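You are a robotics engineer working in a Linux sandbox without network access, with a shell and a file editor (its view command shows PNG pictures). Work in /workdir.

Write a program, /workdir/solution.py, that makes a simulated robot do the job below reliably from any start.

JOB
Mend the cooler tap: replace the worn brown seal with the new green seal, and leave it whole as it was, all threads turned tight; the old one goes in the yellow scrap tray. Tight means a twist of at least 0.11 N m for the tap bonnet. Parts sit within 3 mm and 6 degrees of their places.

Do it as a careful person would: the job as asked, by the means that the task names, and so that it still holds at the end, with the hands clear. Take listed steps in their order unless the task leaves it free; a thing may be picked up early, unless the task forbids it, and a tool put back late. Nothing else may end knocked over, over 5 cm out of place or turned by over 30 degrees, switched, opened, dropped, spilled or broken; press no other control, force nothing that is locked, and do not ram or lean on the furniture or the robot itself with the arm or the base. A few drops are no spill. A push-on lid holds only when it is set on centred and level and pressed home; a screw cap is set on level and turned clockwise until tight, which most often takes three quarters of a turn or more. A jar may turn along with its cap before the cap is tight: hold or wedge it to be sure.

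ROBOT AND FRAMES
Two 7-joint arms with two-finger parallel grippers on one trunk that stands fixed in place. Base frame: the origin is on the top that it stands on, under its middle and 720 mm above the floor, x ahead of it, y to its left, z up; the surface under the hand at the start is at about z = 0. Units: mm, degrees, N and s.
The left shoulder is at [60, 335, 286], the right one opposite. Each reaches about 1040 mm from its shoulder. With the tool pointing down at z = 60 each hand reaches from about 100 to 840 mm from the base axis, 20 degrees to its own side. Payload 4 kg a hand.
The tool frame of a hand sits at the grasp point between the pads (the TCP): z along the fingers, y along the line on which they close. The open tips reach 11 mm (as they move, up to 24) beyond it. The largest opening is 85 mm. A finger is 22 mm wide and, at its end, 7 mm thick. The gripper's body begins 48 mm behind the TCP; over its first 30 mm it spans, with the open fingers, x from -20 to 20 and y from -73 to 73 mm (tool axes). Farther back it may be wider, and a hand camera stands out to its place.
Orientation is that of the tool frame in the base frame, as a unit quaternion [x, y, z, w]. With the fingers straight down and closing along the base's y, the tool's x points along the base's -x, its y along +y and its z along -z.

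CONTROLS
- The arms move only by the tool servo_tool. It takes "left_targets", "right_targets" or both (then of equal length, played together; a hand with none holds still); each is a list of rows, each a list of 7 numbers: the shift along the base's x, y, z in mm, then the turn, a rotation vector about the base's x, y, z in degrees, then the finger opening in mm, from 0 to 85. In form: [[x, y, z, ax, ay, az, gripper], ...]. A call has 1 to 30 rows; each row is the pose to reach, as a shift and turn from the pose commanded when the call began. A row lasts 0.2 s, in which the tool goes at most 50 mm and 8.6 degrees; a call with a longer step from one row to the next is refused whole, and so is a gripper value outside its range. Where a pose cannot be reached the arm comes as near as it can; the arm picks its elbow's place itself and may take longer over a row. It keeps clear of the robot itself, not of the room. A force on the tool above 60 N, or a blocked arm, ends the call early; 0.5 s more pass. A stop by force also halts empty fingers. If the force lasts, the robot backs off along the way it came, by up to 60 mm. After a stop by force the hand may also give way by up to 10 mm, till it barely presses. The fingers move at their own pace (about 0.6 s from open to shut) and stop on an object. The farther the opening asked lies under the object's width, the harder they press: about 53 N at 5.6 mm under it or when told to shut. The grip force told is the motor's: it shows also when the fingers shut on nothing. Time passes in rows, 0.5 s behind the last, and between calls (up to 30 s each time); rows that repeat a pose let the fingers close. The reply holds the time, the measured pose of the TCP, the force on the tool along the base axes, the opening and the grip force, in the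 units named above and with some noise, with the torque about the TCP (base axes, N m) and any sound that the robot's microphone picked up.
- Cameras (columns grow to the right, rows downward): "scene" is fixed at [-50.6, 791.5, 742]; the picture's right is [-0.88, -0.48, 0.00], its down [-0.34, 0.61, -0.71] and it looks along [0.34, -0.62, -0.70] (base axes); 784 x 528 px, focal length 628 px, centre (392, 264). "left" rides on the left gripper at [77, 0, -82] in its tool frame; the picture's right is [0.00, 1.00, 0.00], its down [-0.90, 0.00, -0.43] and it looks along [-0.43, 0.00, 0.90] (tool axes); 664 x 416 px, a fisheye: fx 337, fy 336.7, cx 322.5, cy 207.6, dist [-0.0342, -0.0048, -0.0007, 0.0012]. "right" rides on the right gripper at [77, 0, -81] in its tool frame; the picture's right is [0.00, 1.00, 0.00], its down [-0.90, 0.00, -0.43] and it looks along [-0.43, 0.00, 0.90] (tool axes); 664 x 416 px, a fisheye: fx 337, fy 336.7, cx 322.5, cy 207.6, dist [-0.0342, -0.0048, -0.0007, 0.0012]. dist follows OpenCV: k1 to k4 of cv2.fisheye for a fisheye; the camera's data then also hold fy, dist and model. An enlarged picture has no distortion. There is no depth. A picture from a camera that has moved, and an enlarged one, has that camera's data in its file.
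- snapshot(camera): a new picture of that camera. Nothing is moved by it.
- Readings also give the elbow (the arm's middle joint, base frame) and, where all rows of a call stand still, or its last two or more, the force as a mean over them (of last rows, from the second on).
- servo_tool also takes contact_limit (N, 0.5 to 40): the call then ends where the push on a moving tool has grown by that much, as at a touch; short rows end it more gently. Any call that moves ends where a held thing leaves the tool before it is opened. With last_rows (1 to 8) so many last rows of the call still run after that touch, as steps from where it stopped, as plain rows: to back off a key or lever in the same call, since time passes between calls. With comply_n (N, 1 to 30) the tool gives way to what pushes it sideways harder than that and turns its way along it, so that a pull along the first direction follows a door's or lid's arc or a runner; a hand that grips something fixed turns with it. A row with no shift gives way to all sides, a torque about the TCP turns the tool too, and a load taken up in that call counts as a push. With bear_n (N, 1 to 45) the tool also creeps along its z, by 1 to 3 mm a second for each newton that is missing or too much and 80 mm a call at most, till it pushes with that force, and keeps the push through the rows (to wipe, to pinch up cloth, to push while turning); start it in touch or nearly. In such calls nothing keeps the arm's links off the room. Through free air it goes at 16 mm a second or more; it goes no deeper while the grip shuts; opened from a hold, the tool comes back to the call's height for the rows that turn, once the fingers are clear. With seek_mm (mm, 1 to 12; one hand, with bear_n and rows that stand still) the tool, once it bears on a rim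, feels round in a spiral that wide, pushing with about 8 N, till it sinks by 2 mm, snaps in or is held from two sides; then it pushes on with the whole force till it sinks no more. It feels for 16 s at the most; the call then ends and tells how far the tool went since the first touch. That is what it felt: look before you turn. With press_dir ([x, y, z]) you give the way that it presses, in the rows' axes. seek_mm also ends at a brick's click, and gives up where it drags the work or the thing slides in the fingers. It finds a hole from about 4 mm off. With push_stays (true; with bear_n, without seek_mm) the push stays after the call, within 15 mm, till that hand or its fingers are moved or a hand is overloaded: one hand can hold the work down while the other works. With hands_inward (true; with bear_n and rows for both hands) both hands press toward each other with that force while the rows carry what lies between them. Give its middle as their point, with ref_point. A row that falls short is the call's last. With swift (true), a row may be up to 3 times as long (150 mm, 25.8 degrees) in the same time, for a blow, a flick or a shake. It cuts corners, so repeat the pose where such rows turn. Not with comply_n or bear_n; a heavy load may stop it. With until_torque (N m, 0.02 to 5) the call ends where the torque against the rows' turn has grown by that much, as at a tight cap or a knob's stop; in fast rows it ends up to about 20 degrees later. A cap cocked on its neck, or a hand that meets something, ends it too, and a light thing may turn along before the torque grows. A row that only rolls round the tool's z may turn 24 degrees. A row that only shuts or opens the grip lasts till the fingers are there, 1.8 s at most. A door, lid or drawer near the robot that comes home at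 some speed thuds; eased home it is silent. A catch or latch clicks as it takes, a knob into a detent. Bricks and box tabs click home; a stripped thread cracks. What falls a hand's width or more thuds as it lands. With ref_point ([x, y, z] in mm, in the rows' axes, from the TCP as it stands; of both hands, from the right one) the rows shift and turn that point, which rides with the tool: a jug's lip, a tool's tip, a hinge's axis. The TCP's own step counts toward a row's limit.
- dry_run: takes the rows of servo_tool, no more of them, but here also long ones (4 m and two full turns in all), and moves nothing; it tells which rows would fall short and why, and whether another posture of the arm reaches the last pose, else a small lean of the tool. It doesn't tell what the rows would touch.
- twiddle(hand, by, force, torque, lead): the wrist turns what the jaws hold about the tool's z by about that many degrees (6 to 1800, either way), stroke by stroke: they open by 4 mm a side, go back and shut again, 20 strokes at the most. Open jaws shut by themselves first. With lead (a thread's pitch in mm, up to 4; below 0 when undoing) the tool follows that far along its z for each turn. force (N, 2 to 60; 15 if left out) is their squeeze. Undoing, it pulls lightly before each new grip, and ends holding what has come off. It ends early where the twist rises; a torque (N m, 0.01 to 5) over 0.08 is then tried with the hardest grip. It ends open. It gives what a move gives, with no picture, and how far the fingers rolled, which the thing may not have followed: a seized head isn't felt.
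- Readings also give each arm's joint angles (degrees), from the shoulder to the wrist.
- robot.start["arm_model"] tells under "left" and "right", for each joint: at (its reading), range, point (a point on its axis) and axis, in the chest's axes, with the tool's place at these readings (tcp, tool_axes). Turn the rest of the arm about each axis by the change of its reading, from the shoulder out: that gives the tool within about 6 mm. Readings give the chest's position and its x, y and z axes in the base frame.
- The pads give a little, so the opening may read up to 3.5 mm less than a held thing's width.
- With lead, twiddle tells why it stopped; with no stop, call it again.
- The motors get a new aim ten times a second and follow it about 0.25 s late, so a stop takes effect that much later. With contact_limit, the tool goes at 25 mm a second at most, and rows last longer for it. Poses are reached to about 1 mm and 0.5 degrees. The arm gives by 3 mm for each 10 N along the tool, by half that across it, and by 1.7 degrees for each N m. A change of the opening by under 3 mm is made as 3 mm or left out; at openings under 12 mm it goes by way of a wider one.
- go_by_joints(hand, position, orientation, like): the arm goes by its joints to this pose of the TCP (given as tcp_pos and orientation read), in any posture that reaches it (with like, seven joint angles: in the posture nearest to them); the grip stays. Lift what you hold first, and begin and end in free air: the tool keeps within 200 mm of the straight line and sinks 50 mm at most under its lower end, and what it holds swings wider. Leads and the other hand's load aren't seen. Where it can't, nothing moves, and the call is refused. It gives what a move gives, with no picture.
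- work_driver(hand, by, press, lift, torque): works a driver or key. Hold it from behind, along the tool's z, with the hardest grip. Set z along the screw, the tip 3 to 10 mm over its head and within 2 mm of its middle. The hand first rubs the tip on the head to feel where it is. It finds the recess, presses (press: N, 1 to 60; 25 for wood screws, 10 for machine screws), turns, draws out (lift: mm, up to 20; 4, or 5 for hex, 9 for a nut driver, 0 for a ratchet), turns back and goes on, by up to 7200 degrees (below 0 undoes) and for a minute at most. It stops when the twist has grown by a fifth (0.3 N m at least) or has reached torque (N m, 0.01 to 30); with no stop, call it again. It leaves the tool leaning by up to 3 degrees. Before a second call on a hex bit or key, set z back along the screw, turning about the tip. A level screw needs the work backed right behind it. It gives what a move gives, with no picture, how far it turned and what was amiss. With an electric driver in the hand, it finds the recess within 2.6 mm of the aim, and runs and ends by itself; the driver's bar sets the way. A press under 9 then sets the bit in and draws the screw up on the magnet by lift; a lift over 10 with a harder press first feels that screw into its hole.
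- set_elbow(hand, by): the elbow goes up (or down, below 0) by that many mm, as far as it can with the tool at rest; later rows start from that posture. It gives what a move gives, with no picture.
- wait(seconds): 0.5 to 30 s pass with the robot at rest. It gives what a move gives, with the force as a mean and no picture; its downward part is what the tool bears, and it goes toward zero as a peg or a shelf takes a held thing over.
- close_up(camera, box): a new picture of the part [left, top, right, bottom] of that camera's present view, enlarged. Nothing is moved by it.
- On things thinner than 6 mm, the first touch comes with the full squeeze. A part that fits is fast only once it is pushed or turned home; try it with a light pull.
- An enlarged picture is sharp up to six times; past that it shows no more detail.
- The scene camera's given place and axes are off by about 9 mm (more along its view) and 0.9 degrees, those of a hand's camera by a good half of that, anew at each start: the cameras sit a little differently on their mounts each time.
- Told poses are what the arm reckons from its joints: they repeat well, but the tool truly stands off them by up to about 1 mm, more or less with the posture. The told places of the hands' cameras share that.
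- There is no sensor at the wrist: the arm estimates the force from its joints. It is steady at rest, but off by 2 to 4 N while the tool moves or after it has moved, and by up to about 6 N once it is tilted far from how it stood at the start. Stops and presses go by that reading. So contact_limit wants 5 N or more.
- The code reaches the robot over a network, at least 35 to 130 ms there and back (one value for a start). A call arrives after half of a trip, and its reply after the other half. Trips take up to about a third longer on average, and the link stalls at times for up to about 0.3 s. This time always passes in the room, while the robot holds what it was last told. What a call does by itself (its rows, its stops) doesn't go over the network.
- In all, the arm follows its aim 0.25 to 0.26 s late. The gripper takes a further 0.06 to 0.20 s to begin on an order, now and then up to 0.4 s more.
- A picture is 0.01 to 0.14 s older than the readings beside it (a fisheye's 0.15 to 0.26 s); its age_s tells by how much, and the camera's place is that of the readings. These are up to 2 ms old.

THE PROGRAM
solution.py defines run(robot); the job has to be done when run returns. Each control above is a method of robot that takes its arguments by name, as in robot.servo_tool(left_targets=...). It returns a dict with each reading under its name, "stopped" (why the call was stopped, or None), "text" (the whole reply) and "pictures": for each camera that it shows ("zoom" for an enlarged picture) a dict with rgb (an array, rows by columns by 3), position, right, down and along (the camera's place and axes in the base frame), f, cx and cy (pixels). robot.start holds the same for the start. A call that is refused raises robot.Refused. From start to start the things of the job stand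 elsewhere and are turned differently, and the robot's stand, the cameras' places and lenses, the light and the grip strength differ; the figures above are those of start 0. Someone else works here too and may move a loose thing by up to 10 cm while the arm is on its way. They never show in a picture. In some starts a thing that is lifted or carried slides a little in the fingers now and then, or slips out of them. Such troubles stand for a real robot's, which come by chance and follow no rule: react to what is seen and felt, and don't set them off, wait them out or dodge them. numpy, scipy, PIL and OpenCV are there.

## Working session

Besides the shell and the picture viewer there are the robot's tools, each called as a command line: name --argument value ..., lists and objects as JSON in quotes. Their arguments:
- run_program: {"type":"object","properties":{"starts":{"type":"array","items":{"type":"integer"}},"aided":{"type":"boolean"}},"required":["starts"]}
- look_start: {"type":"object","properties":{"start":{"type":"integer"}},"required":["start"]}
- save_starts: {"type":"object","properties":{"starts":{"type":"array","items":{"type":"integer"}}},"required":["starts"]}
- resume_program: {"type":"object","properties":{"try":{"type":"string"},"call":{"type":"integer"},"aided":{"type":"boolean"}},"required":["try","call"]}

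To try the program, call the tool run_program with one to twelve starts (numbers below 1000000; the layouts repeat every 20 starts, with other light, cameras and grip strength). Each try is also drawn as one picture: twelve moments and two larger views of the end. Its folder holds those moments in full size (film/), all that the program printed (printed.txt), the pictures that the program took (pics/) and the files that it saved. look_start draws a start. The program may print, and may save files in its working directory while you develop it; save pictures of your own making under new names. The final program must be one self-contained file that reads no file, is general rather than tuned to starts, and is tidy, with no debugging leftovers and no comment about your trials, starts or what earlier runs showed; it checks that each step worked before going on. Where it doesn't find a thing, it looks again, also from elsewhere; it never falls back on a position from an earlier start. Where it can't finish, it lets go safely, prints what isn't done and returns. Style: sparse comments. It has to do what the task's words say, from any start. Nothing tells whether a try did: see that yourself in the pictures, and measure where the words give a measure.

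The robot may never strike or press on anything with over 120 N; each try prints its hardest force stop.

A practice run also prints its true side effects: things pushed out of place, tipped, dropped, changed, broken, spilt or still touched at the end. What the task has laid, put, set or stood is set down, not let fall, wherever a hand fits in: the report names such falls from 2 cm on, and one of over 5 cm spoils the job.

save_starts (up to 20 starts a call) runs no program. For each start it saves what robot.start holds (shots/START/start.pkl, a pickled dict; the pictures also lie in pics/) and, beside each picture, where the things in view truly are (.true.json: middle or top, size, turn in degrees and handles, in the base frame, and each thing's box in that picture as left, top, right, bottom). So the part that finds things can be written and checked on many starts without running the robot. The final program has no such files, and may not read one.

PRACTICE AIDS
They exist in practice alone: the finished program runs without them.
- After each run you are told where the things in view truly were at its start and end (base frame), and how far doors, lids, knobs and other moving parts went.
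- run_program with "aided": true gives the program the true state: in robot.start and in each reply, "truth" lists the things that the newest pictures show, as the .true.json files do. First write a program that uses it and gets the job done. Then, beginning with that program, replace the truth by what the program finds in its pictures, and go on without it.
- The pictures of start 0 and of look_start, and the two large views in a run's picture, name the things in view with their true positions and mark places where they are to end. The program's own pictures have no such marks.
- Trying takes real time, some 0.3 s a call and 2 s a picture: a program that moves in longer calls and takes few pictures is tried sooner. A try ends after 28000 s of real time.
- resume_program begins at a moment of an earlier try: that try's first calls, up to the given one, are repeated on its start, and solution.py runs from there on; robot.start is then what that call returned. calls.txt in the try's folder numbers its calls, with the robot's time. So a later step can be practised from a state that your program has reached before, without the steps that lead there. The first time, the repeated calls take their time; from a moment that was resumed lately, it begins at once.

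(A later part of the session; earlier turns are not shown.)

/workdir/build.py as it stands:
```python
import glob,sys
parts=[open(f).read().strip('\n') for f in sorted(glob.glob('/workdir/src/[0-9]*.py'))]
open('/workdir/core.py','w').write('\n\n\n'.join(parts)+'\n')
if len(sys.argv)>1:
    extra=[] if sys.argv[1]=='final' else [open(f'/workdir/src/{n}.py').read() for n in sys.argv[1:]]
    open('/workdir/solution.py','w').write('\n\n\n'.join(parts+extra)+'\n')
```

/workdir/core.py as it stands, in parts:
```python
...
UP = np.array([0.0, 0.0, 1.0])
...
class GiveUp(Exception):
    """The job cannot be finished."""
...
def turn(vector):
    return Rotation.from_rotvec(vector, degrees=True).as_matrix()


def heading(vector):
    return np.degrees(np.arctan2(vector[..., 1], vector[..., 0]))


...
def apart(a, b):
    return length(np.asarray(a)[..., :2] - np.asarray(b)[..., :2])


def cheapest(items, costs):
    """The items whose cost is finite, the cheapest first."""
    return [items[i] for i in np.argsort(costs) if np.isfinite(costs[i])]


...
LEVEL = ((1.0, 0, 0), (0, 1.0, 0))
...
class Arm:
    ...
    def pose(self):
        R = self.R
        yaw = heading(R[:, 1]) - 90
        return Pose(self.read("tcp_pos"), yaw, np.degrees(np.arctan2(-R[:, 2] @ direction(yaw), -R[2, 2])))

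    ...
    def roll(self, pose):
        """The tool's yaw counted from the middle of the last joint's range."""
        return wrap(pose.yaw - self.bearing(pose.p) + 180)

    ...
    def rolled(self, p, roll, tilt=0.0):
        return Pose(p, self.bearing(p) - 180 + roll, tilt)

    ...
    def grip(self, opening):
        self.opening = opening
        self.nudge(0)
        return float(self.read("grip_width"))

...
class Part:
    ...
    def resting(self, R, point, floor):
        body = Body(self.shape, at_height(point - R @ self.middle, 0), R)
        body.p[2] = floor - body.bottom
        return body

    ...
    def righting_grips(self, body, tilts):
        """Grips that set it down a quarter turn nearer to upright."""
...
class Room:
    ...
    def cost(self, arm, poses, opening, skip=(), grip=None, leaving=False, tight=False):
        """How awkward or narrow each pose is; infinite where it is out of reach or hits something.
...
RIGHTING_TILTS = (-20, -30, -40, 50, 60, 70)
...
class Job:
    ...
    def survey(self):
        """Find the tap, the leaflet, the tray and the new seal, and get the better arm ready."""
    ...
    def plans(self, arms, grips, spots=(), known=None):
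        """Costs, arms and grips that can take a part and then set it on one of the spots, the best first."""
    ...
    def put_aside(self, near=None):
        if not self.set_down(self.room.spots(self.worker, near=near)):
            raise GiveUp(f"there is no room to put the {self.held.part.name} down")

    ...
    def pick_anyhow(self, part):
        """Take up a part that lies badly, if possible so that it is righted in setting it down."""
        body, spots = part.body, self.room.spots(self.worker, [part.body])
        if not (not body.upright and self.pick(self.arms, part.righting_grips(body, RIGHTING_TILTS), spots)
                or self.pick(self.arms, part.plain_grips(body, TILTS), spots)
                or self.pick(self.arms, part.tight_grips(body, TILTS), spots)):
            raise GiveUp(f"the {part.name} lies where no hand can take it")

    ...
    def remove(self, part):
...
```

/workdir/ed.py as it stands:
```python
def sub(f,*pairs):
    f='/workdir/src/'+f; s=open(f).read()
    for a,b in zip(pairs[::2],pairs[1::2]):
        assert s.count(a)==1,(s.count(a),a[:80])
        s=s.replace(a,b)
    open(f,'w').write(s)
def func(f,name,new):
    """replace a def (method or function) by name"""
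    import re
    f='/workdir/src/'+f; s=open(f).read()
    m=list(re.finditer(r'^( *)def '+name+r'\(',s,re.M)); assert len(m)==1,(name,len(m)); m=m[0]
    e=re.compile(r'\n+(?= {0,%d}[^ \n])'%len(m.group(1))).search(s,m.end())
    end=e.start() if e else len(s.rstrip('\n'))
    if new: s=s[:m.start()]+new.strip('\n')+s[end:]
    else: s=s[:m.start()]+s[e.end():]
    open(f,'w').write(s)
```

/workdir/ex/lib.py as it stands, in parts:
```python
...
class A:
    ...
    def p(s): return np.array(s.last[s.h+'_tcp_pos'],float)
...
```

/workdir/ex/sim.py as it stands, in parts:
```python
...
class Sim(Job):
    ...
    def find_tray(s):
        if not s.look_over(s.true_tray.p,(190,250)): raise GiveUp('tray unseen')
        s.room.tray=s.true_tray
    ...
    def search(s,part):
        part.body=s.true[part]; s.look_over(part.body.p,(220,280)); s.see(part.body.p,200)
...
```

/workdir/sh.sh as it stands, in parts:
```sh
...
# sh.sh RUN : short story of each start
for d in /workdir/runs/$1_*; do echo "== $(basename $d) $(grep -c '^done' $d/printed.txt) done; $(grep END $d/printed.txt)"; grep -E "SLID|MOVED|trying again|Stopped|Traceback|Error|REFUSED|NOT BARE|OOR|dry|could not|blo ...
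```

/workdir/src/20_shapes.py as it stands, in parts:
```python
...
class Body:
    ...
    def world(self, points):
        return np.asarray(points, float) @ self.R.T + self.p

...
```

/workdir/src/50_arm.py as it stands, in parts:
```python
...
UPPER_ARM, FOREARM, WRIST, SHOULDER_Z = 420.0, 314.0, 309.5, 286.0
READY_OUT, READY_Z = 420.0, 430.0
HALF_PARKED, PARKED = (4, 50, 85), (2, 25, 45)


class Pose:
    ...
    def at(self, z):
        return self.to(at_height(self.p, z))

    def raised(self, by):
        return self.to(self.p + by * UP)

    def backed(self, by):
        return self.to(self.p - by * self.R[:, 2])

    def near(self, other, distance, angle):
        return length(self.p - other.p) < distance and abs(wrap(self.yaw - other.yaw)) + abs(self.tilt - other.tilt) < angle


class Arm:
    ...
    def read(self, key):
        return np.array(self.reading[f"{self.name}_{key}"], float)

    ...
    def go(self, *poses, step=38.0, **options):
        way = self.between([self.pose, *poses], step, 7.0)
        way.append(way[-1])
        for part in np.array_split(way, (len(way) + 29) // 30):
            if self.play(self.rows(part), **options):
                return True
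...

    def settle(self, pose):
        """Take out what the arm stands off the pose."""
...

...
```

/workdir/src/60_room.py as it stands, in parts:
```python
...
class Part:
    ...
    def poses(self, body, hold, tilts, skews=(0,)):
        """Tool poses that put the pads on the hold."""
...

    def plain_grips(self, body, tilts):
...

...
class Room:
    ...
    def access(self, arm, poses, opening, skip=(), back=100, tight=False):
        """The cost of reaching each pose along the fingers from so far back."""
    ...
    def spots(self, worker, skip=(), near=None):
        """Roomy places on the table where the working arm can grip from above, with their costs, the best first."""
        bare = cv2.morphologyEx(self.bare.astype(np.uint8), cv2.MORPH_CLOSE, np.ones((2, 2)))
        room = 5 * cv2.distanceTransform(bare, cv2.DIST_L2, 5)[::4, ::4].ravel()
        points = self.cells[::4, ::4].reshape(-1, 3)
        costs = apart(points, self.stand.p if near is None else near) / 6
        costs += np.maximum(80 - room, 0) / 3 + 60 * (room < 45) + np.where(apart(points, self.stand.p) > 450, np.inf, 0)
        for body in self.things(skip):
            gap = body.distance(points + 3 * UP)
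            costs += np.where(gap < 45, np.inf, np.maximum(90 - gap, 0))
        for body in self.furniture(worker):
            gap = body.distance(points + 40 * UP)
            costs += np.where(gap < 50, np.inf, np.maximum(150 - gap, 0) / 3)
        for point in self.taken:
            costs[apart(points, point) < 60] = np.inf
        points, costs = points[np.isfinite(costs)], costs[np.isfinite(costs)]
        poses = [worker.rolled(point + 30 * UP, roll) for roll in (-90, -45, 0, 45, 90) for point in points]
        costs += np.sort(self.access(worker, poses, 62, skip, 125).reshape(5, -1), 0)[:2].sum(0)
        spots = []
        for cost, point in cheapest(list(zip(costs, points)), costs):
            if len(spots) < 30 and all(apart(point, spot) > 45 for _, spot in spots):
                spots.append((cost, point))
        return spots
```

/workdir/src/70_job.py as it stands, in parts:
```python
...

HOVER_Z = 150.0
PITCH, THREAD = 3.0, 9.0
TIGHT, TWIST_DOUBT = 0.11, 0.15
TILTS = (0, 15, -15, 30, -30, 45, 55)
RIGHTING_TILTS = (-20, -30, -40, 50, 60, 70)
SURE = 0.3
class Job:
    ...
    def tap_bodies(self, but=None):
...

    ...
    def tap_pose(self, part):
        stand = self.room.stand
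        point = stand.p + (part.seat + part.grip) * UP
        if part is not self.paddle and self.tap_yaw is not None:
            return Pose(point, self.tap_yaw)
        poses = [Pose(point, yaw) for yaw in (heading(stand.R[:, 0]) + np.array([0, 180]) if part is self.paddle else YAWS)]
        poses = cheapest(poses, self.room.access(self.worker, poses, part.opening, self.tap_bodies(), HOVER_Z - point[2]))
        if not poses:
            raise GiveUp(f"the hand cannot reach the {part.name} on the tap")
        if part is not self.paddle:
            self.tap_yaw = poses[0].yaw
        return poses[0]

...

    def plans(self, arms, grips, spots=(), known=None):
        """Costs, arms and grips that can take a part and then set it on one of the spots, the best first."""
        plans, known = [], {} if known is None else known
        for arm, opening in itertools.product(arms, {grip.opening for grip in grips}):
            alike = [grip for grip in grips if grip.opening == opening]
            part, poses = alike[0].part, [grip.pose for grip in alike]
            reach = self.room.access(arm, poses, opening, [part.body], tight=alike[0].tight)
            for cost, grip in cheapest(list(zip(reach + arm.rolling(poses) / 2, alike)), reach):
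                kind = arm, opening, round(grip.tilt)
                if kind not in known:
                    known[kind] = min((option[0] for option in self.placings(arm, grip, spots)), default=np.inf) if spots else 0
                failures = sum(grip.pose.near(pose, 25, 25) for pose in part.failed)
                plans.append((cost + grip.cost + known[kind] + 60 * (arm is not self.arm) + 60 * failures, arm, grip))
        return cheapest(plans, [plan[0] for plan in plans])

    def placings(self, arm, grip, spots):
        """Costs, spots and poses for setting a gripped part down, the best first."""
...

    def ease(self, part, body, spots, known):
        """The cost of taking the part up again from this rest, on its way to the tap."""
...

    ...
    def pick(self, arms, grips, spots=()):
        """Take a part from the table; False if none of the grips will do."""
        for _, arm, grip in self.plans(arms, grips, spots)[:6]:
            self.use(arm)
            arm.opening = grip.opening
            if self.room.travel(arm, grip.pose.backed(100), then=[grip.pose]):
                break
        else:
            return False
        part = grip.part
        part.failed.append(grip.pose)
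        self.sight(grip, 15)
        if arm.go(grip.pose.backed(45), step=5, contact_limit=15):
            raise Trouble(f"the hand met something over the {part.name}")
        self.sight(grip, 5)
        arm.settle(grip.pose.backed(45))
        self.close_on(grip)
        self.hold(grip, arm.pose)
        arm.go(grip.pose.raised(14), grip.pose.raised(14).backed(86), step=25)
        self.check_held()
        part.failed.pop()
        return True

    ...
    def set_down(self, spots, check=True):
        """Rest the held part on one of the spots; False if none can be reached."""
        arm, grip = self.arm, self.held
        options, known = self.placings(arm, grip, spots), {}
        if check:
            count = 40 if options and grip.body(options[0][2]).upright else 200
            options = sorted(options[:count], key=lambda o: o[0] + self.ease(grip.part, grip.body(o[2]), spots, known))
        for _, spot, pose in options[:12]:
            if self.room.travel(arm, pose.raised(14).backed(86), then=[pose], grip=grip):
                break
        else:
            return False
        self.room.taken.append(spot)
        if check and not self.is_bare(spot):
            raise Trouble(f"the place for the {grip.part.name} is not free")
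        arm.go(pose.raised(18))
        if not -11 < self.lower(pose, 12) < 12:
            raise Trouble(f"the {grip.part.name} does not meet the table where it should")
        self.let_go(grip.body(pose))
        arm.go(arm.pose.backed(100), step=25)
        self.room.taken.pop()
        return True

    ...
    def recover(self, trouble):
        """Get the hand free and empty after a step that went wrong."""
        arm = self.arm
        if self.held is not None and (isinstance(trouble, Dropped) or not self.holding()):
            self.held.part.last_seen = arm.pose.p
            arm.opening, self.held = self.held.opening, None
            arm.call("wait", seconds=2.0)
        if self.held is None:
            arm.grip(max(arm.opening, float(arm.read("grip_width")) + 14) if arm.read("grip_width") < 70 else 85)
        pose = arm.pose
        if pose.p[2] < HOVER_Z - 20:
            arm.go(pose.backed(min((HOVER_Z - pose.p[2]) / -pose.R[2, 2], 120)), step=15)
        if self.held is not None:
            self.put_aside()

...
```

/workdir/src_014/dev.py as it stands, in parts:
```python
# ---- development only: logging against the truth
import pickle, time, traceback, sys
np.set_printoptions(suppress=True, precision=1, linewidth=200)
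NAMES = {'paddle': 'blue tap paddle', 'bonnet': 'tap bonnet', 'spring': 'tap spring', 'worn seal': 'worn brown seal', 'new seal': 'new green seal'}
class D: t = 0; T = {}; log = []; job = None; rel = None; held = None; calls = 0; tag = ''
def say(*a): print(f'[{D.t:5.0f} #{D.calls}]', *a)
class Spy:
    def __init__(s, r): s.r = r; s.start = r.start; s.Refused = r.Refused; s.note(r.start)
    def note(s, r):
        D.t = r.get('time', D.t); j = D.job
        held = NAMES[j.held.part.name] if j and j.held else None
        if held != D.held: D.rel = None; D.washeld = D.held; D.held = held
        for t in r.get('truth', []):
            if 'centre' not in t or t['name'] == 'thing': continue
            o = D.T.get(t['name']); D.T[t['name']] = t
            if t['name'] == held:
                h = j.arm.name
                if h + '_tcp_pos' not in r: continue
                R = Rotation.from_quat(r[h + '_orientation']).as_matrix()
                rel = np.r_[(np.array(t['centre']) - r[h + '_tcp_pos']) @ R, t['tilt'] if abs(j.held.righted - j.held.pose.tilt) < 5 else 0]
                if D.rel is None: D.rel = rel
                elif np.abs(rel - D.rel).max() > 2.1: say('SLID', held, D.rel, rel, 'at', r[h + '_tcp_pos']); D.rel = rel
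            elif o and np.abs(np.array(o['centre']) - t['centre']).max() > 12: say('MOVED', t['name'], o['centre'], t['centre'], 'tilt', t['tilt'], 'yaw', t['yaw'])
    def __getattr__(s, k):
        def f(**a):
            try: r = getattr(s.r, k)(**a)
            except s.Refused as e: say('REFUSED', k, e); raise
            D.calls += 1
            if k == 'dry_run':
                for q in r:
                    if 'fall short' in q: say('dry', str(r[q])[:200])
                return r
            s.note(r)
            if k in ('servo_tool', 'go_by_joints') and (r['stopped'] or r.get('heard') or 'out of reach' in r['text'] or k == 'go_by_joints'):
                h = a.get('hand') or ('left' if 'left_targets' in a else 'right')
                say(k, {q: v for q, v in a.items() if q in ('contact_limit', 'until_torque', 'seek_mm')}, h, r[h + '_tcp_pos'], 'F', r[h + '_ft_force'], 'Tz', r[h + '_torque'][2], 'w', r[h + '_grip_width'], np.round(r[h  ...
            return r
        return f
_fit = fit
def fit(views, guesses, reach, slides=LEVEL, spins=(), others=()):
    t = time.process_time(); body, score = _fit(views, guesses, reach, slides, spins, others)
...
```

```bash
cd /workdir && awk '{print $NF}' /tmp/drops.txt | sort -n | tail -5 | xargs; grep ' ok ' /tmp/drops.txt | cut -c1-150 | awk 'NR%3==0'; cat > ex/t8.py <<'E'
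from sim import *
j=Sim(0)
j.survey(); j.remove(j.paddle); j.remove(j.bonnet); j.remove(j.spring); j.find_tray(); j.old_seal.on_tap=False; j.old_seal.body=None
part=j.spring; part.body=None
b=part.resting(turn(40*UP)@turn([0,90,0]),np.array([304,163.,0]),0); j.true[part]=b; part.last_seen=b.p
tr=j.room.travel
def travel(arm,goal,then=(),grip=None):
    r=tr(arm,goal,then,grip)
    if not r: print('  no travel',arm.name,goal.p,round(arm.roll(goal)),goal.tilt,j.room.cost(arm,[goal],arm.opening,grip=grip))
    return r
j.room.travel=travel
j.search(part)
for k in range(3):
    spots=j.room.spots(j.worker,[part.body]); print(len(spots),[(round(c),s[:2].astype(int).tolist()) for c,s in spots])
    known={}; print([(round(c),a.name,g.pose.tilt) for c,a,g in j.plans(j.arms,part.righting_grips(part.body,RIGHTING_TILTS),spots,known)],{(k[0].name,k[2]):round(v,0) for k,v in known.items()})
    j.pick_anyhow(part); j.put_aside(); print(j.moves[-2:])
E
python3 ex/t8.py
```

```text
11 12 12 13 20
0 worn seal [233. 139.] [  5. 161.] 0.0 110 ok ['r0', 0, 'r0', 0] 3
0 new seal [210. 420.] [  28. -120.] -0.2 -120 ok ['r30', 30, 'r60', -41, 'r0'] 3
0 new seal [121. 423.] [ 117. -123.] 0.0 -50 ok ['l-30', -30, 'l-40', 50, 'r0'] 3
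0 spring [323. -44.] [-85. 344.] 0.0 90 ok ['l50', -40, 'r0'] 2
0 bonnet [294. -28.] [-56. 328.] 0.0 -40 ok ['r0', 0, 'r-30', 60, 'r0'] 4
1 bonnet [276. -28.] [-88.  28.] 0.0 110 ok ['r0', 0, 'r-40', 50, 'r0'] 8
1 new seal [342.  17.] [-154.  -17.] 0.0 -40 ok ['r0', 0, 'r50', -40, 'r0'] 8
1 new seal [189.  42.] [ -1. -42.] -0.2 50 ok ['r-15', -15, 'r-40', 61, 'r0'] 5
1 new seal [110. 138.] [  78. -138.] -0.2 -110 ok ['r0', 0, 'r60', -41, 'r0'] 7
1 new seal [275.   7.] [-87.  -7.] -0.2 -30 ok ['r-40', 61, 'r0'] 2
1 paddle [256. 112.] [ -68. -112.] -1.0 0 ok ['r-30', 60, 'r-20', 70, 'r0'] 3
1 spring [305. 103.] [-117. -103.] 0.0 110 ok ['r-30', 60, 'r0'] 2
2 bonnet [162. -90.] [  28. -188.] -1.0 -90 ok ['r-40', 50, 'r-40', 50, 'r0'] 7
2 spring [ 475. -142.] [ 80. 125.] 0.0 100 ok ['r-20', 70, 'r0'] 4
2 bonnet [ 417. -163.] [101.  67.] 0.0 20 ok ['r-20', 70, 'r0'] 4
2 worn seal [ 265. -230.] [168. -85.] -0.2 80 ok ['r-15', -15] 1
2 bonnet [271. -59.] [ -3. -79.] 0.0 -80 ok ['r0', 0, 'r50', -40, 'r0'] 11
2 new seal [403. -77.] [15. 53.] 0.0 -110 ok ['r0', 0, 'r50', -40, 'r0'] 9
5 worn seal [403. 308.] [-115.   -8.] 0.0 20 ok ['r15', 15] 1
5 worn seal [338. 173.] [-50. 127.] 0.0 30 ok ['l-30', -30] 2
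5 paddle [281. 251.] [ 7. 49.] 1.0 0 ok ['r0', 0, 'r0'] 3
5 new seal [181. 319.] [107. -19.] -0.2 -120 ok ['r-15', -15, 'r60', -41, 'r0'] 5
5 worn seal [235. 279.] [53. 21.] -0.2 -150 ok ['r0', 0] 1
5 spring [236. 156.] [ 52. 144.] 0.0 50 ok ['l-30', 60, 'r0'] 2
5 spring [107. 266.] [181.  34.] 0.0 130 ok ['r50', -40, 'r0'] 2
7 paddle [ 196. -196.] [  42. -154.] -1.0 -50 ok ['l50', -40, 'l-30', 60, 'l0'] 3
7 paddle [ 201. -283.] [ 37. -67.] 0.0 -70 ok ['l15', 15, 'l-40', 50, 'l0'] 5
7 worn seal [ 162. -457.] [ 76. 107.] 0.0 20 ok ['r-30', -30] 2
7 worn seal [ 218. -481.] [ 20. 131.] -0.2 30 ok ['r-15', -15, 'r0', 0] 5
7 new seal [ 333. -141.] [ -95. -209.] 0.0 -20 ok ['l0', 0, 'l-40', 50, 'l0'] 7
7 new seal [ 258. -233.] [ -20. -117.] -0.2 -20 ok ['l0', 0, 'l-40', 61, 'l0'] 5
7 paddle [ 176. -240.] [  62. -110.] 0.0 40 ok ['l50', -40, 'l0'] 1
10 worn seal [ 177. -265.] [111.  65.] 0.0 -150 ok ['l30', 30] 1
10 spring [ 395. -206.] [-107.    6.] 0.0 10 ok ['l0', 0, 'l-40', 50, 'l0'] 4
10 worn seal [ 198. -143.] [ 90. -57.] -0.2 170 ok [] 0
10 worn seal [ 243. -143.] [ 45. -57.] 0.0 110 ok ['l0', 0] 2
10 spring [ 255. -208.] [33.  8.] 0.0 110 ok ['l0', 0, 'l0', 0, 'l50', -40, 'l0'] 7
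10 spring [ 249. -437.] [ 39. 237.] 0.0 0 ok ['r-40', 50, 'l0'] 2
12 [(149, [340, -40]), (171, [380, 80]), (187, [460, -40]), (191, [160, 100]), (207, [140, 40]), (216, [200, -60]), (220, [280, -40]), (220, [140, -20]), (223, [440, 100]), (236, [400, -60]), (267, [100, 80]), (338, [480, 60])]
[] {}
[('pick', 'spring', 'right', array([301., 160.,  27.]), -24, 15), ('put', array([336., -51.,   7.]), np.float64(0.0), 15)]
12 [(149, [340, -40]), (171, [380, 80]), (187, [460, -40]), (191, [160, 100]), (207, [140, 40]), (216, [200, -60]), (220, [280, -40]), (220, [140, -20]), (223, [440, 100]), (236, [400, -60]), (267, [100, 80]), (338, [480, 60])]
[(372, 'left', -30)] {('left', 70): inf, ('left', 60): np.float64(250.0), ('right', 70): inf, ('right', 60): inf}
[('pick', 'spring', 'left', array([344., -30.,  27.]), 122, -30), ('put', array([340., -40.,   0.]), np.float64(1.0), 60)]
12 [(149, [340, -40]), (171, [380, 80]), (187, [460, -40]), (191, [160, 100]), (207, [140, 40]), (216, [200, -60]), (220, [280, -40]), (220, [140, -20]), (223, [440, 100]), (236, [400, -60]), (267, [100, 80]), (338, [480, 60])]
[(310, 'left', -30), (310, 'left', -30), (311, 'left', -30), (311, 'left', -30), (311, 'left', -30), (311, 'left', -30), (312, 'left', 50), (312, 'left', 50), (312, 'left', -30), (312, 'left', -30), (314, 'left', -30), (314, 'left', -30), (316, 'left', 60), (316, 'left', 60), (421, 'right', -40), (421, 'right', -40), (425, 'right', -40), (425, 'right', -40)] {('left', 70): inf, ('left', 60): np.float64(243.0), ('left', -40): np.float64(237.0), ('left', -30): np.float64(219.0), ('right', 70): inf, ('right', 60): inf, ('right', 50): np.float64(294.0)}
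[('pick', 'spring', 'left', array([340., -40.,  34.]), 23, 0), ('put', array([340., -40.,   0.]), np.float64(1.0), 0)]
```

```bash
cd /workdir && python3 - <<'E'
from ed import *
R='60_room.py'; J='70_job.py'
sub(J,'RIGHTING_TILTS = (-20, -30, -40, 50, 60, 70)','RIGHTING_TILTS = (-20, -28, -36, -44, 46, 54, 62, 70)',
'''        options, known = self.placings(arm, grip, spots), {}
        if check:
            count = 40 if options and grip.body(options[0][2]).upright else 200
            options = sorted(options[:count], key=lambda o: o[0] + self.ease(grip.part, grip.body(o[2]), spots, known))
        for _, spot, pose in options[:12]:
''','''        options = self.placings(arm, grip, spots)
        for _, spot, pose in (self.foresee(grip, options, spots) if check and options else options)[:12]:
''',
'''    def plans(self, arms, grips, spots=(), known=None):''','''    def plans(self, arms, grips, spots=()):''',
'''plans, known = [], {} if known is None else known''','''plans, known = [], {}''',
'''{grip.opening for grip in grips}):''','''sorted({grip.opening for grip in grips})):''')
func(J,'ease','''
    def foresee(self, grip, options, spots):
        """Order the ways to set a part down by how well it can then be taken on toward the tap, too."""
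        part, upright = grip.part, grip.body(options[0][2]).upright
        options, sources = options[:60 if upright else 600], {}
        for index, (_, _, pose) in enumerate(options):
            body = grip.body(pose)
            later = part.plain_grips(body, [0]) if upright else part.righting_grips(body, RIGHTING_TILTS)
            sources.update(dict.fromkeys(later, index))
        onward = np.full(len(options), 1000.0)
        for cost, _, later in self.plans([self.worker] if upright else self.arms, list(sources), () if upright else spots):
            onward[sources[later]] = min(onward[sources[later]], cost)
        return cheapest(options, onward + [option[0] for option in options])
''')
sub(R,'''        poses = [worker.rolled(point + 30 * UP, roll) for roll in (-90, -45, 0, 45, 90) for point in points]
        costs += np.sort(self.access(worker, poses, 62, skip, 125).reshape(5, -1), 0)[:2].sum(0)
''','''        poses = [worker.rolled(point + 30 * UP, roll) for roll in (-90, -45, 0, 45, 90) for point in points]
        costs += np.minimum(np.sort(self.access(worker, poses, 62, skip, 125).reshape(5, -1), 0)[:2], 200).sum(0)
''',
'''len(spots) < 30 and all(apart(point, spot) > 45''','''len(spots) < 50 and all(apart(point, spot) > 35''',
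'''"""Roomy places on the table where the working arm can grip from above, with their costs, the best first."""''',
'''"""Free places on the table with their costs; the best are roomy, near and easy for the working arm."""''')
E
python3 build.py; time OMP_NUM_THREADS=1 python3 ex/drops.py 25 1 0 0 5 7 10 1 > /tmp/drops.txt 2>&1; grep -c ' ok ' /tmp/drops.txt; grep -v ' ok ' /tmp/drops.txt | cut -c1-170
```

```text
146
7 paddle [ 123. -356.] [115.   6.] 1.0 0 FAIL the paddle lies where no hand can take it [] 1
10 new seal [263. -44.] [  25. -156.] -0.2 -20 FAIL there is no room to put the new seal down ['r-28'] 3
10 spring [ 364. -405.] [-76. 205.] 0.0 10 FAIL there is no room to put the spring down ['r-20'] 2
10 new seal [249. -11.] [  39. -189.] -0.2 80 FAIL there is no room to put the new seal down ['r-28'] 3
real	6m17.887s
user	11m11.820s
sys	0m1.122s
```

```bash
cd /workdir
grep -n "def set_down" -A 28 src/70_job.py; grep -n "def put_aside" -A 6 src/70_job.py; grep FAIL /tmp/drops.txt
```

```text
391:    def set_down(self, spots, check=True):
392-        """Rest the held part on one of the spots; False if none can be reached."""
393-        arm, grip = self.arm, self.held
394-        options = self.placings(arm, grip, spots)
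395-        for _, spot, pose in (self.foresee(grip, options, spots) if check and options else options)[:12]:
396-            if self.room.travel(arm, pose.raised(14).backed(86), then=[pose], grip=grip):
397-                break
398-        else:
399-            return False
400-        self.room.taken.append(spot)
401-        if check and not self.is_bare(spot):
402-            raise Trouble(f"the place for the {grip.part.name} is not free")
403-        arm.go(pose.raised(18))
404-        if not -11 < self.lower(pose, 12) < 12:
405-            raise Trouble(f"the {grip.part.name} does not meet the table where it should")
406-        self.let_go(grip.body(pose))
407-        arm.go(arm.pose.backed(100), step=25)
408-        self.room.taken.pop()
409-        return True
410-
411-    def is_bare(self, spot):
412-        self.still()
413-        view = self.arm.snapshot()
414-        disc = grid(np.arange(-45, 46, 3), np.arange(-45, 46, 3), [0])[:, :, 0] + spot
415-        seen = view.shows(disc) & (apart(disc, spot) < 45) & ~self.held.body(self.arm.pose).hides(disc, view.p, -5)
416-        return (view.sample(view.mask("table"), disc)[seen] < 0.5).sum() < 30
417-
418-    def put_aside(self, near=None):
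419-        if not self.set_down(self.room.spots(self.worker, near=near)):
418:    def put_aside(self, near=None):
419-        if not self.set_down(self.room.spots(self.worker, near=near)):
420-            raise GiveUp(f"there is no room to put the {self.held.part.name} down")
421-
422-    def take_off(self, part):
423-        """Lift a part off the tap."""
424-        if part is self.bonnet:
7 paddle [ 123. -356.] [115.   6.] 1.0 0 FAIL the paddle lies where no hand can take it [] 1
10 new seal [263. -44.] [  25. -156.] -0.2 -20 FAIL there is no room to put the new seal down ['r-28'] 3
10 spring [ 364. -405.] [-76. 205.] 0.0 10 FAIL there is no room to put the spring down ['r-20'] 2
10 new seal [249. -11.] [  39. -189.] -0.2 80 FAIL there is no room to put the new seal down ['r-28'] 3
```

```bash
cd /workdir && cat > ex/t8.py <<'E'
from sim import *
j=Sim(10)
j.survey(); j.remove(j.paddle); j.remove(j.bonnet); j.remove(j.spring); j.find_tray(); j.old_seal.on_tap=False; j.old_seal.body=None
part=j.new_seal; part.body=None
b=part.resting(turn(-20*UP)@turn([0,101,0]),np.array([263,-44.,0]),0); j.true[part]=b; part.last_seen=b.p
tr=j.room.travel
def travel(arm,goal,then=(),grip=None):
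    r=tr(arm,goal,then,grip)
    if not r: print('  no travel',arm.name,arm.pose.p,round(arm.roll(arm.pose)),round(arm.pose.tilt),'->',goal.p,round(arm.roll(goal)),goal.tilt,j.room.cost(arm,[goal],arm.opening,grip=grip))
    return r
j.room.travel=travel
j.search(part)
for k in range(3):
    spots=j.room.spots(j.worker,[part.body]); print(len(spots))
    print([(round(c),a.name,g.pose.tilt) for c,a,g in j.plans(j.arms,part.righting_grips(part.body,RIGHTING_TILTS),spots)])
    j.pick_anyhow(part); print([(round(c),s,round(j.arm.roll(p))) for c,s,p in j.placings(j.arm,j.held,j.room.spots(j.worker))[:8]]); j.put_aside(); print(j.moves[-2:])
E
python3 ex/t8.py 2>&1 | tail -20
```

```text
50
[(486, 'right', -28), (619, 'left', -28)]
[(360, array([ 400., -280.,    0.]), 38), (553, array([ 420., -520.,    0.]), -33)]
  no travel right [312.  -61.8 117.3] -67 -28 -> [ 330.1 -349.9   57.9] 49 73.0 [68.5]
  no travel right [312.  -61.8 117.3] -67 -28 -> [ 370.6 -434.4   57.9] -41 73.0 [inf]
Traceback (most recent call last):
  File "/workdir/ex/t8.py", line 16, in <module>
    j.pick_anyhow(part); print([(round(c),s,round(j.arm.roll(p))) for c,s,p in j.placings(j.arm,j.held,j.room.spots(j.worker))[:8]]); j.put_aside(); print(j.moves[-2:])
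                                                                                                                                      ~~~~~~~~~~~^^
  File "/workdir/core.py", line 1382, in put_aside
    raise GiveUp(f"there is no room to put the {self.held.part.name} down")
core.GiveUp: there is no room to put the new seal down
```

```bash
cd /workdir && python3 - <<'E'
from ed import *
R='60_room.py'; J='70_job.py'
sub('50_arm.py','''    def near(self, other''','''    def hover(self):
        """Where the way to this pose leaves the free air."""
        return self.backed(NEARBY).at(max(self.backed(NEARBY).p[2], HOVER_Z))

    def near(self, other''',
'''READY_OUT, READY_Z = 420.0, 430.0
''','''READY_OUT, READY_Z = 420.0, 430.0
HOVER_Z, NEARBY = 150.0, 45.0
''')
func(R,'access','''
    def access(self, arm, poses, opening, skip=(), tight=False):
        """The cost of coming down to each pose."""
        costs = self.cost(arm, poses, opening, skip, tight=tight)
        for back in (20, NEARBY, None):
            good = np.flatnonzero(np.isfinite(costs))
            earlier = [poses[i].backed(back) if back else poses[i].hover() for i in good]
            costs[good] = np.maximum(costs[good], self.cost(arm, earlier, opening, skip, tight=tight and bool(back)))
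        return costs
''')
sub(R,'poses, 62, skip, 125)','poses, 62, skip)')
sub(J,'HOVER_Z = 150.0\n','',
'self.tap_bodies(), HOVER_Z - point[2]))','self.tap_bodies()))',
'self.room.travel(arm, grip.pose.backed(100), then=[grip.pose])','self.room.travel(arm, grip.pose.hover(), then=[grip.pose.backed(NEARBY), grip.pose])',
'''        if arm.go(grip.pose.backed(45), step=5, contact_limit=15):
''','''        if arm.go(grip.pose.hover(), grip.pose.backed(NEARBY), step=5, contact_limit=15):
''',
'arm.settle(grip.pose.backed(45))','arm.settle(grip.pose.backed(NEARBY))',
'arm.go(grip.pose.raised(14), grip.pose.raised(14).backed(86), step=25)','arm.go(grip.pose.raised(10), grip.pose.raised(10).backed(NEARBY), grip.pose.hover(), step=25)',
'self.room.travel(arm, pose.raised(14).backed(86), then=[pose], grip=grip)','self.room.travel(arm, pose.hover(), then=[pose], grip=grip)',
'arm.go(arm.pose.backed(100), step=25)\n        self.room.taken.pop()','arm.go(arm.pose.backed(NEARBY), pose.hover(), step=25)\n        self.room.taken.pop()',
'''            arm.go(pose.backed(min((HOVER_Z - pose.p[2]) / -pose.R[2, 2], 120)), step=15)
''','''            arm.go(pose.backed(NEARBY), pose.hover(), step=15)
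''')
func(J,'put_aside','''
    def put_aside(self, near=None):
        grip, spots = self.held, self.room.spots(self.worker, near=near)
        if not self.set_down(spots):
            grip.tilt = grip.pose.tilt
            if not self.set_down(spots):
                raise GiveUp(f"there is no room to put the {grip.part.name} down")
''')
open('src/dev.py','w').write('''# ---- development only: logging against the truth
import pickle, time, traceback, sys, zlib
np.set_printoptions(suppress=True, precision=1, linewidth=200)
NAMES = {'paddle': 'blue tap paddle', 'bonnet': 'tap bonnet', 'spring': 'tap spring', 'worn seal': 'worn brown seal', 'new seal': 'new green seal'}
class D: t = 0; T = {}; log = []; job = None; rel = None; held = None; calls = 0; trace = []; drop = 0; salt = 0; most = 3; rng = None; due = None
def say(*a): print(f'[{D.t:5.0f} #{D.calls}]', *a)
def where(name):
    t = D.T.get(name); return t and f"{name} {t['centre']} tilt {t['tilt']} yaw {t['yaw']}"
class Spy:
    def __init__(s, r): s.r = r; s.start = r.start; s.Refused = r.Refused; s.note(r.start)
    def note(s, r):
        D.t = r.get('time', D.t); j = D.job
        held = NAMES[j.held.part.name] if j and j.held else None
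        if held != D.held:
            D.rel = None; D.held = held; D.due = None
            if held and D.most > 0 and D.rng.uniform() < D.drop: D.due = int(D.rng.integers(5, 32))
        for t in r.get('truth', []):
            if 'centre' not in t or t['name'] == 'thing': continue
            o = D.T.get(t['name']); D.T[t['name']] = t
            if t['name'] == held:
                h = j.arm.name
                if h + '_tcp_pos' not in r: continue
                R = Rotation.from_quat(r[h + '_orientation']).as_matrix()
                rel = np.r_[(np.array(t['centre']) - r[h + '_tcp_pos']) @ R, t['tilt'] if abs(j.held.tilt - j.held.pose.tilt) < 5 else 0]
                if D.rel is None: D.rel = rel
                elif np.abs(rel - D.rel).max() > 2.6 and abs(j.held.pose.tilt) < 5: say('SLID', held, D.rel, rel, 'at', r[h + '_tcp_pos']); D.rel = rel
            elif o and np.abs(np.array(o['centre']) - t['centre']).max() > 12: say('MOVED', t['name'], o['centre'], t['centre'], 'tilt', t['tilt'], 'yaw', t['yaw'])
    def __getattr__(s, k):
        def f(**a):
            h = a.get('hand') or ('left' if 'left_targets' in a else 'right'); fake = False
            if k == 'servo_tool' and D.due is not None and D.job.held and len(a) == 1 and a[h + '_targets'][-1][6] == 0:
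                rows = a[h + '_targets']
                if D.due < len(rows):
                    rows = rows[:D.due + 2]
                    for row in rows[D.due:]: row[6] = D.job.held.opening
                    a = {h + '_targets': rows}; fake = True; D.due = None; D.most -= 1
                else: D.due -= len(rows)
            try: r = getattr(s.r, k)(**a)
            except s.Refused as e: say('REFUSED', k, e); raise
            D.calls += 1
            if k == 'dry_run':
                for q in r:
                    if 'fall short' in q: say('dry', str(r[q])[:200])
                return r
            if fake: r = dict(r, stopped='PROVOKED: the held thing left the tool'); D.rel = None
            s.note(r)
            if h + '_tcp_pos' in r and k != 'snapshot':
                D.trace.append(f"#{D.calls} t{D.t:.0f} {sys._getframe(3).f_code.co_name}/{sys._getframe(4).f_code.co_name} {k} {h} {r[h + '_tcp_pos']} F{r[h + '_ft_force']} T{r[h + '_torque']} w{r[h + '_grip_width']} j{np.round(r[h + '_joint angles']).astype(int)} | " + ' '.join(f"{n[:3]}{D.T[m]['centre']}/{D.T[m]['tilt']}" for n, m in NAMES.items() if m in D.T) + ' ' + str(r['stopped'] or '')[:60])
            if k in ('servo_tool', 'go_by_joints') and (r['stopped'] or r.get('heard') or 'out of reach' in r['text'] or k == 'go_by_joints'):
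                say(k, {q: v for q, v in a.items() if q in ('contact_limit', 'until_torque', 'seek_mm')}, h, r[h + '_tcp_pos'], 'F', r[h + '_ft_force'], 'Tz', r[h + '_torque'][2], 'w', r[h + '_grip_width'], np.round(r[h + '_joint angles']).astype(int), (r['stopped'] or '')[:200].replace('the force on the tool changed by as much as was asked', 'TOUCH').split('; the')[0], r.get('heard', ''), 'OOR' * ('out of reach' in r['text']))
            return r
        return f
_fit = fit
def fit(views, guesses, reach, slides=LEVEL, spins=(), others=()):
    t = time.process_time(); body, score = _fit(views, guesses, reach, slides, spins, others)
    shape = [k for k, v in globals().items() if v is body.shape][0]; fr = sys._getframe(1)
    part = fr.f_locals.get('part'); name = NAMES[part.name] if part else {'TRAY': 'yellow scrap tray'}.get(shape, 'tap bonnet')
    tr = D.T.get(name) if shape != 'RIM' else D.T.get('worn brown seal'); hull = body.shape.hull; c = body.world((hull.min(0) + hull.max(0)) / 2 if shape not in ('HEAD', 'STEM') else [0, 0, 69 if shape == 'HEAD' else 30.5])
    say('fit', fr.f_code.co_name, shape, 'p', body.p, 'yaw', round(heading(body.R[:, 0]), 1), 'up', round(body.R[2, 2], 2), 'score', round(score, 2), f"err {c - tr['centre']} {tr['yaw']} {tr['tilt']}" if tr else '', 'cpu', round(time.process_time() - t, 1), 'log', len(D.log))
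    v = views[0]
    D.log.append(dict(fn=fr.f_code.co_name, name=name, shape=shape, jpg=cv2.imencode('.png', (v.rgb - 3).astype(np.uint8))[1], cam=dict(p=v.p, R=v.R, focal=v.focal, centre=v.centre, dist=v.dist, grey=v.grey), hand=(v.hand.p, v.hand.R, float(D.job.arm.read('grip_width'))), guess=[(g.p, g.R) for g in guesses], args=(reach, slides, spins), others=[([k for k, w in globals().items() if w is o.shape][0], o.p.copy(), o.R) for o in others], body=(body.p.copy(), body.R), score=score, truth=tr))
    return body, score
_cal = calibrate
def calibrate(views, centre):
    m = _cal(views, centre); say('calibrate', centre, len(views), None if m is None else np.round(m, 2).tolist(), views[0].grey); return m
def _trace(cls, n):
    f = getattr(cls, n)
    def g(s, *a, **k):
        name = s.held.part.name if s.held else None
        r = f(s, *a, **k); name = name or (s.held.part.name if s.held else a and getattr(a[0], 'name', None))
        say(n, '->', r.p if isinstance(r, Pose) else r, s.arm.name, s.arm.pose.p, round(s.arm.roll(s.arm.pose)), round(s.arm.pose.tilt), 'TIGHT' * bool(s.held and s.held.tight), '|', where(NAMES.get(name)) if name else ''); return r
    setattr(cls, n, g)
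for _n in ('pick', 'set_down', 'twist', 'strokes', 'search', 'insert'): _trace(Job, _n)
_bare = Job.is_bare
def _is_bare(s, spot):
    r = _bare(s, spot)
    if not r: say('NOT BARE', spot)
    return r
Job.is_bare = _is_bare
def begin(robot):
    D.rng = np.random.default_rng(zlib.crc32(str(robot.start['left_tcp_pos'] + robot.start['right_tcp_pos']).encode()) + D.salt)
    D.real = time.time(); D.job = Job(Spy(robot)); return D.job
def end():
    pickle.dump(D.log, open('log.pkl', 'wb')); open('trace.txt', 'w').write('\\n'.join(D.trace)); say('END real', round(time.time() - D.real), '|', *[where(n) for n in NAMES.values()]); print(' ' * 3000)
def run(robot):
    try: begin(robot).run()
    except Exception: traceback.print_exc(file=sys.stdout)
    end()
''')
open('src/drop.py','w').write('D.drop, D.salt, D.most = 0.45, 1, 3\n')
E
sed -i 's/SLID|MOVED/SLID|MOVED|PROVOKED/' sh.sh
python3 build.py; time OMP_NUM_THREADS=1 python3 ex/sim.py 0 1 2 5 7 9 10 14 19 12 2>&1 | tail -30;  OMP_NUM_THREADS=1 python3 ex/drops.py 12 2 0 10 7 5 > /tmp/drops.txt 2>&1; grep -c ' ok ' /tmp/drops.txt; grep -v ' ok ' /tmp/drops.txt | cut -c1-170
```

```text
0 right ok 9s 18 [([140, 158], 0), ([420, 20], 0), ([380, -40], 0), ([258, 80], 0), ([380, 100], 30)] ['r30']
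1 right ok 11s 18 [([300, 160], 0), ([340, -100], 0), ([320, 260], 0), ([340, -220], 0), ([208, -220], -15)] ['r-15']
2 right ok 9s 16 [([360, -200], 0), ([200, -100], 0), ([480, -180], 0), ([570, -42], 0)] []
5 right ok 11s 18 [([160, 158], 0), ([460, 20], 0), ([160, 20], 0), ([308, 80], 0), ([420, 180], 15)] ['r15']
7 left ok 11s 18 [([240, -200], 0), ([260, -140], 0), ([140, -160], 0), ([340, -220], 0), ([258, -570], 0)] ['r0']
9 left ok 12s 18 [([300, 160], 0), ([320, 260], 0), ([340, -100], 0), ([208, -220], 0), ([340, 20], -15)] ['l-15']
10 left ok 6s 16 [([180, 100], 0), ([280, 100], 0), ([240, -340], 0), ([183, -132], 0)] []
14 right ok 7s 18 [([140, 158], 0), ([160, -40], 0), ([340, -40], 0), ([258, 80], 0), ([140, 60], -30)] ['r-30']
19 right ok 9s 18 [([160, 158], 0), ([180, 20], 0), ([420, 200], 0), ([308, 80], 0), ([200, 200], 30)] ['r30']
12 right ok 9s 16 [([202, -100], 0), ([480, -180], 0), ([400, -260], 0), ([570, -42], 0)] []
48
real	0m50.313s
user	1m31.869s
sys	0m1.123s
```

```bash
cd /workdir && python3 build.py dev && python3 -m py_compile solution.py
```

```text
(no output)
```

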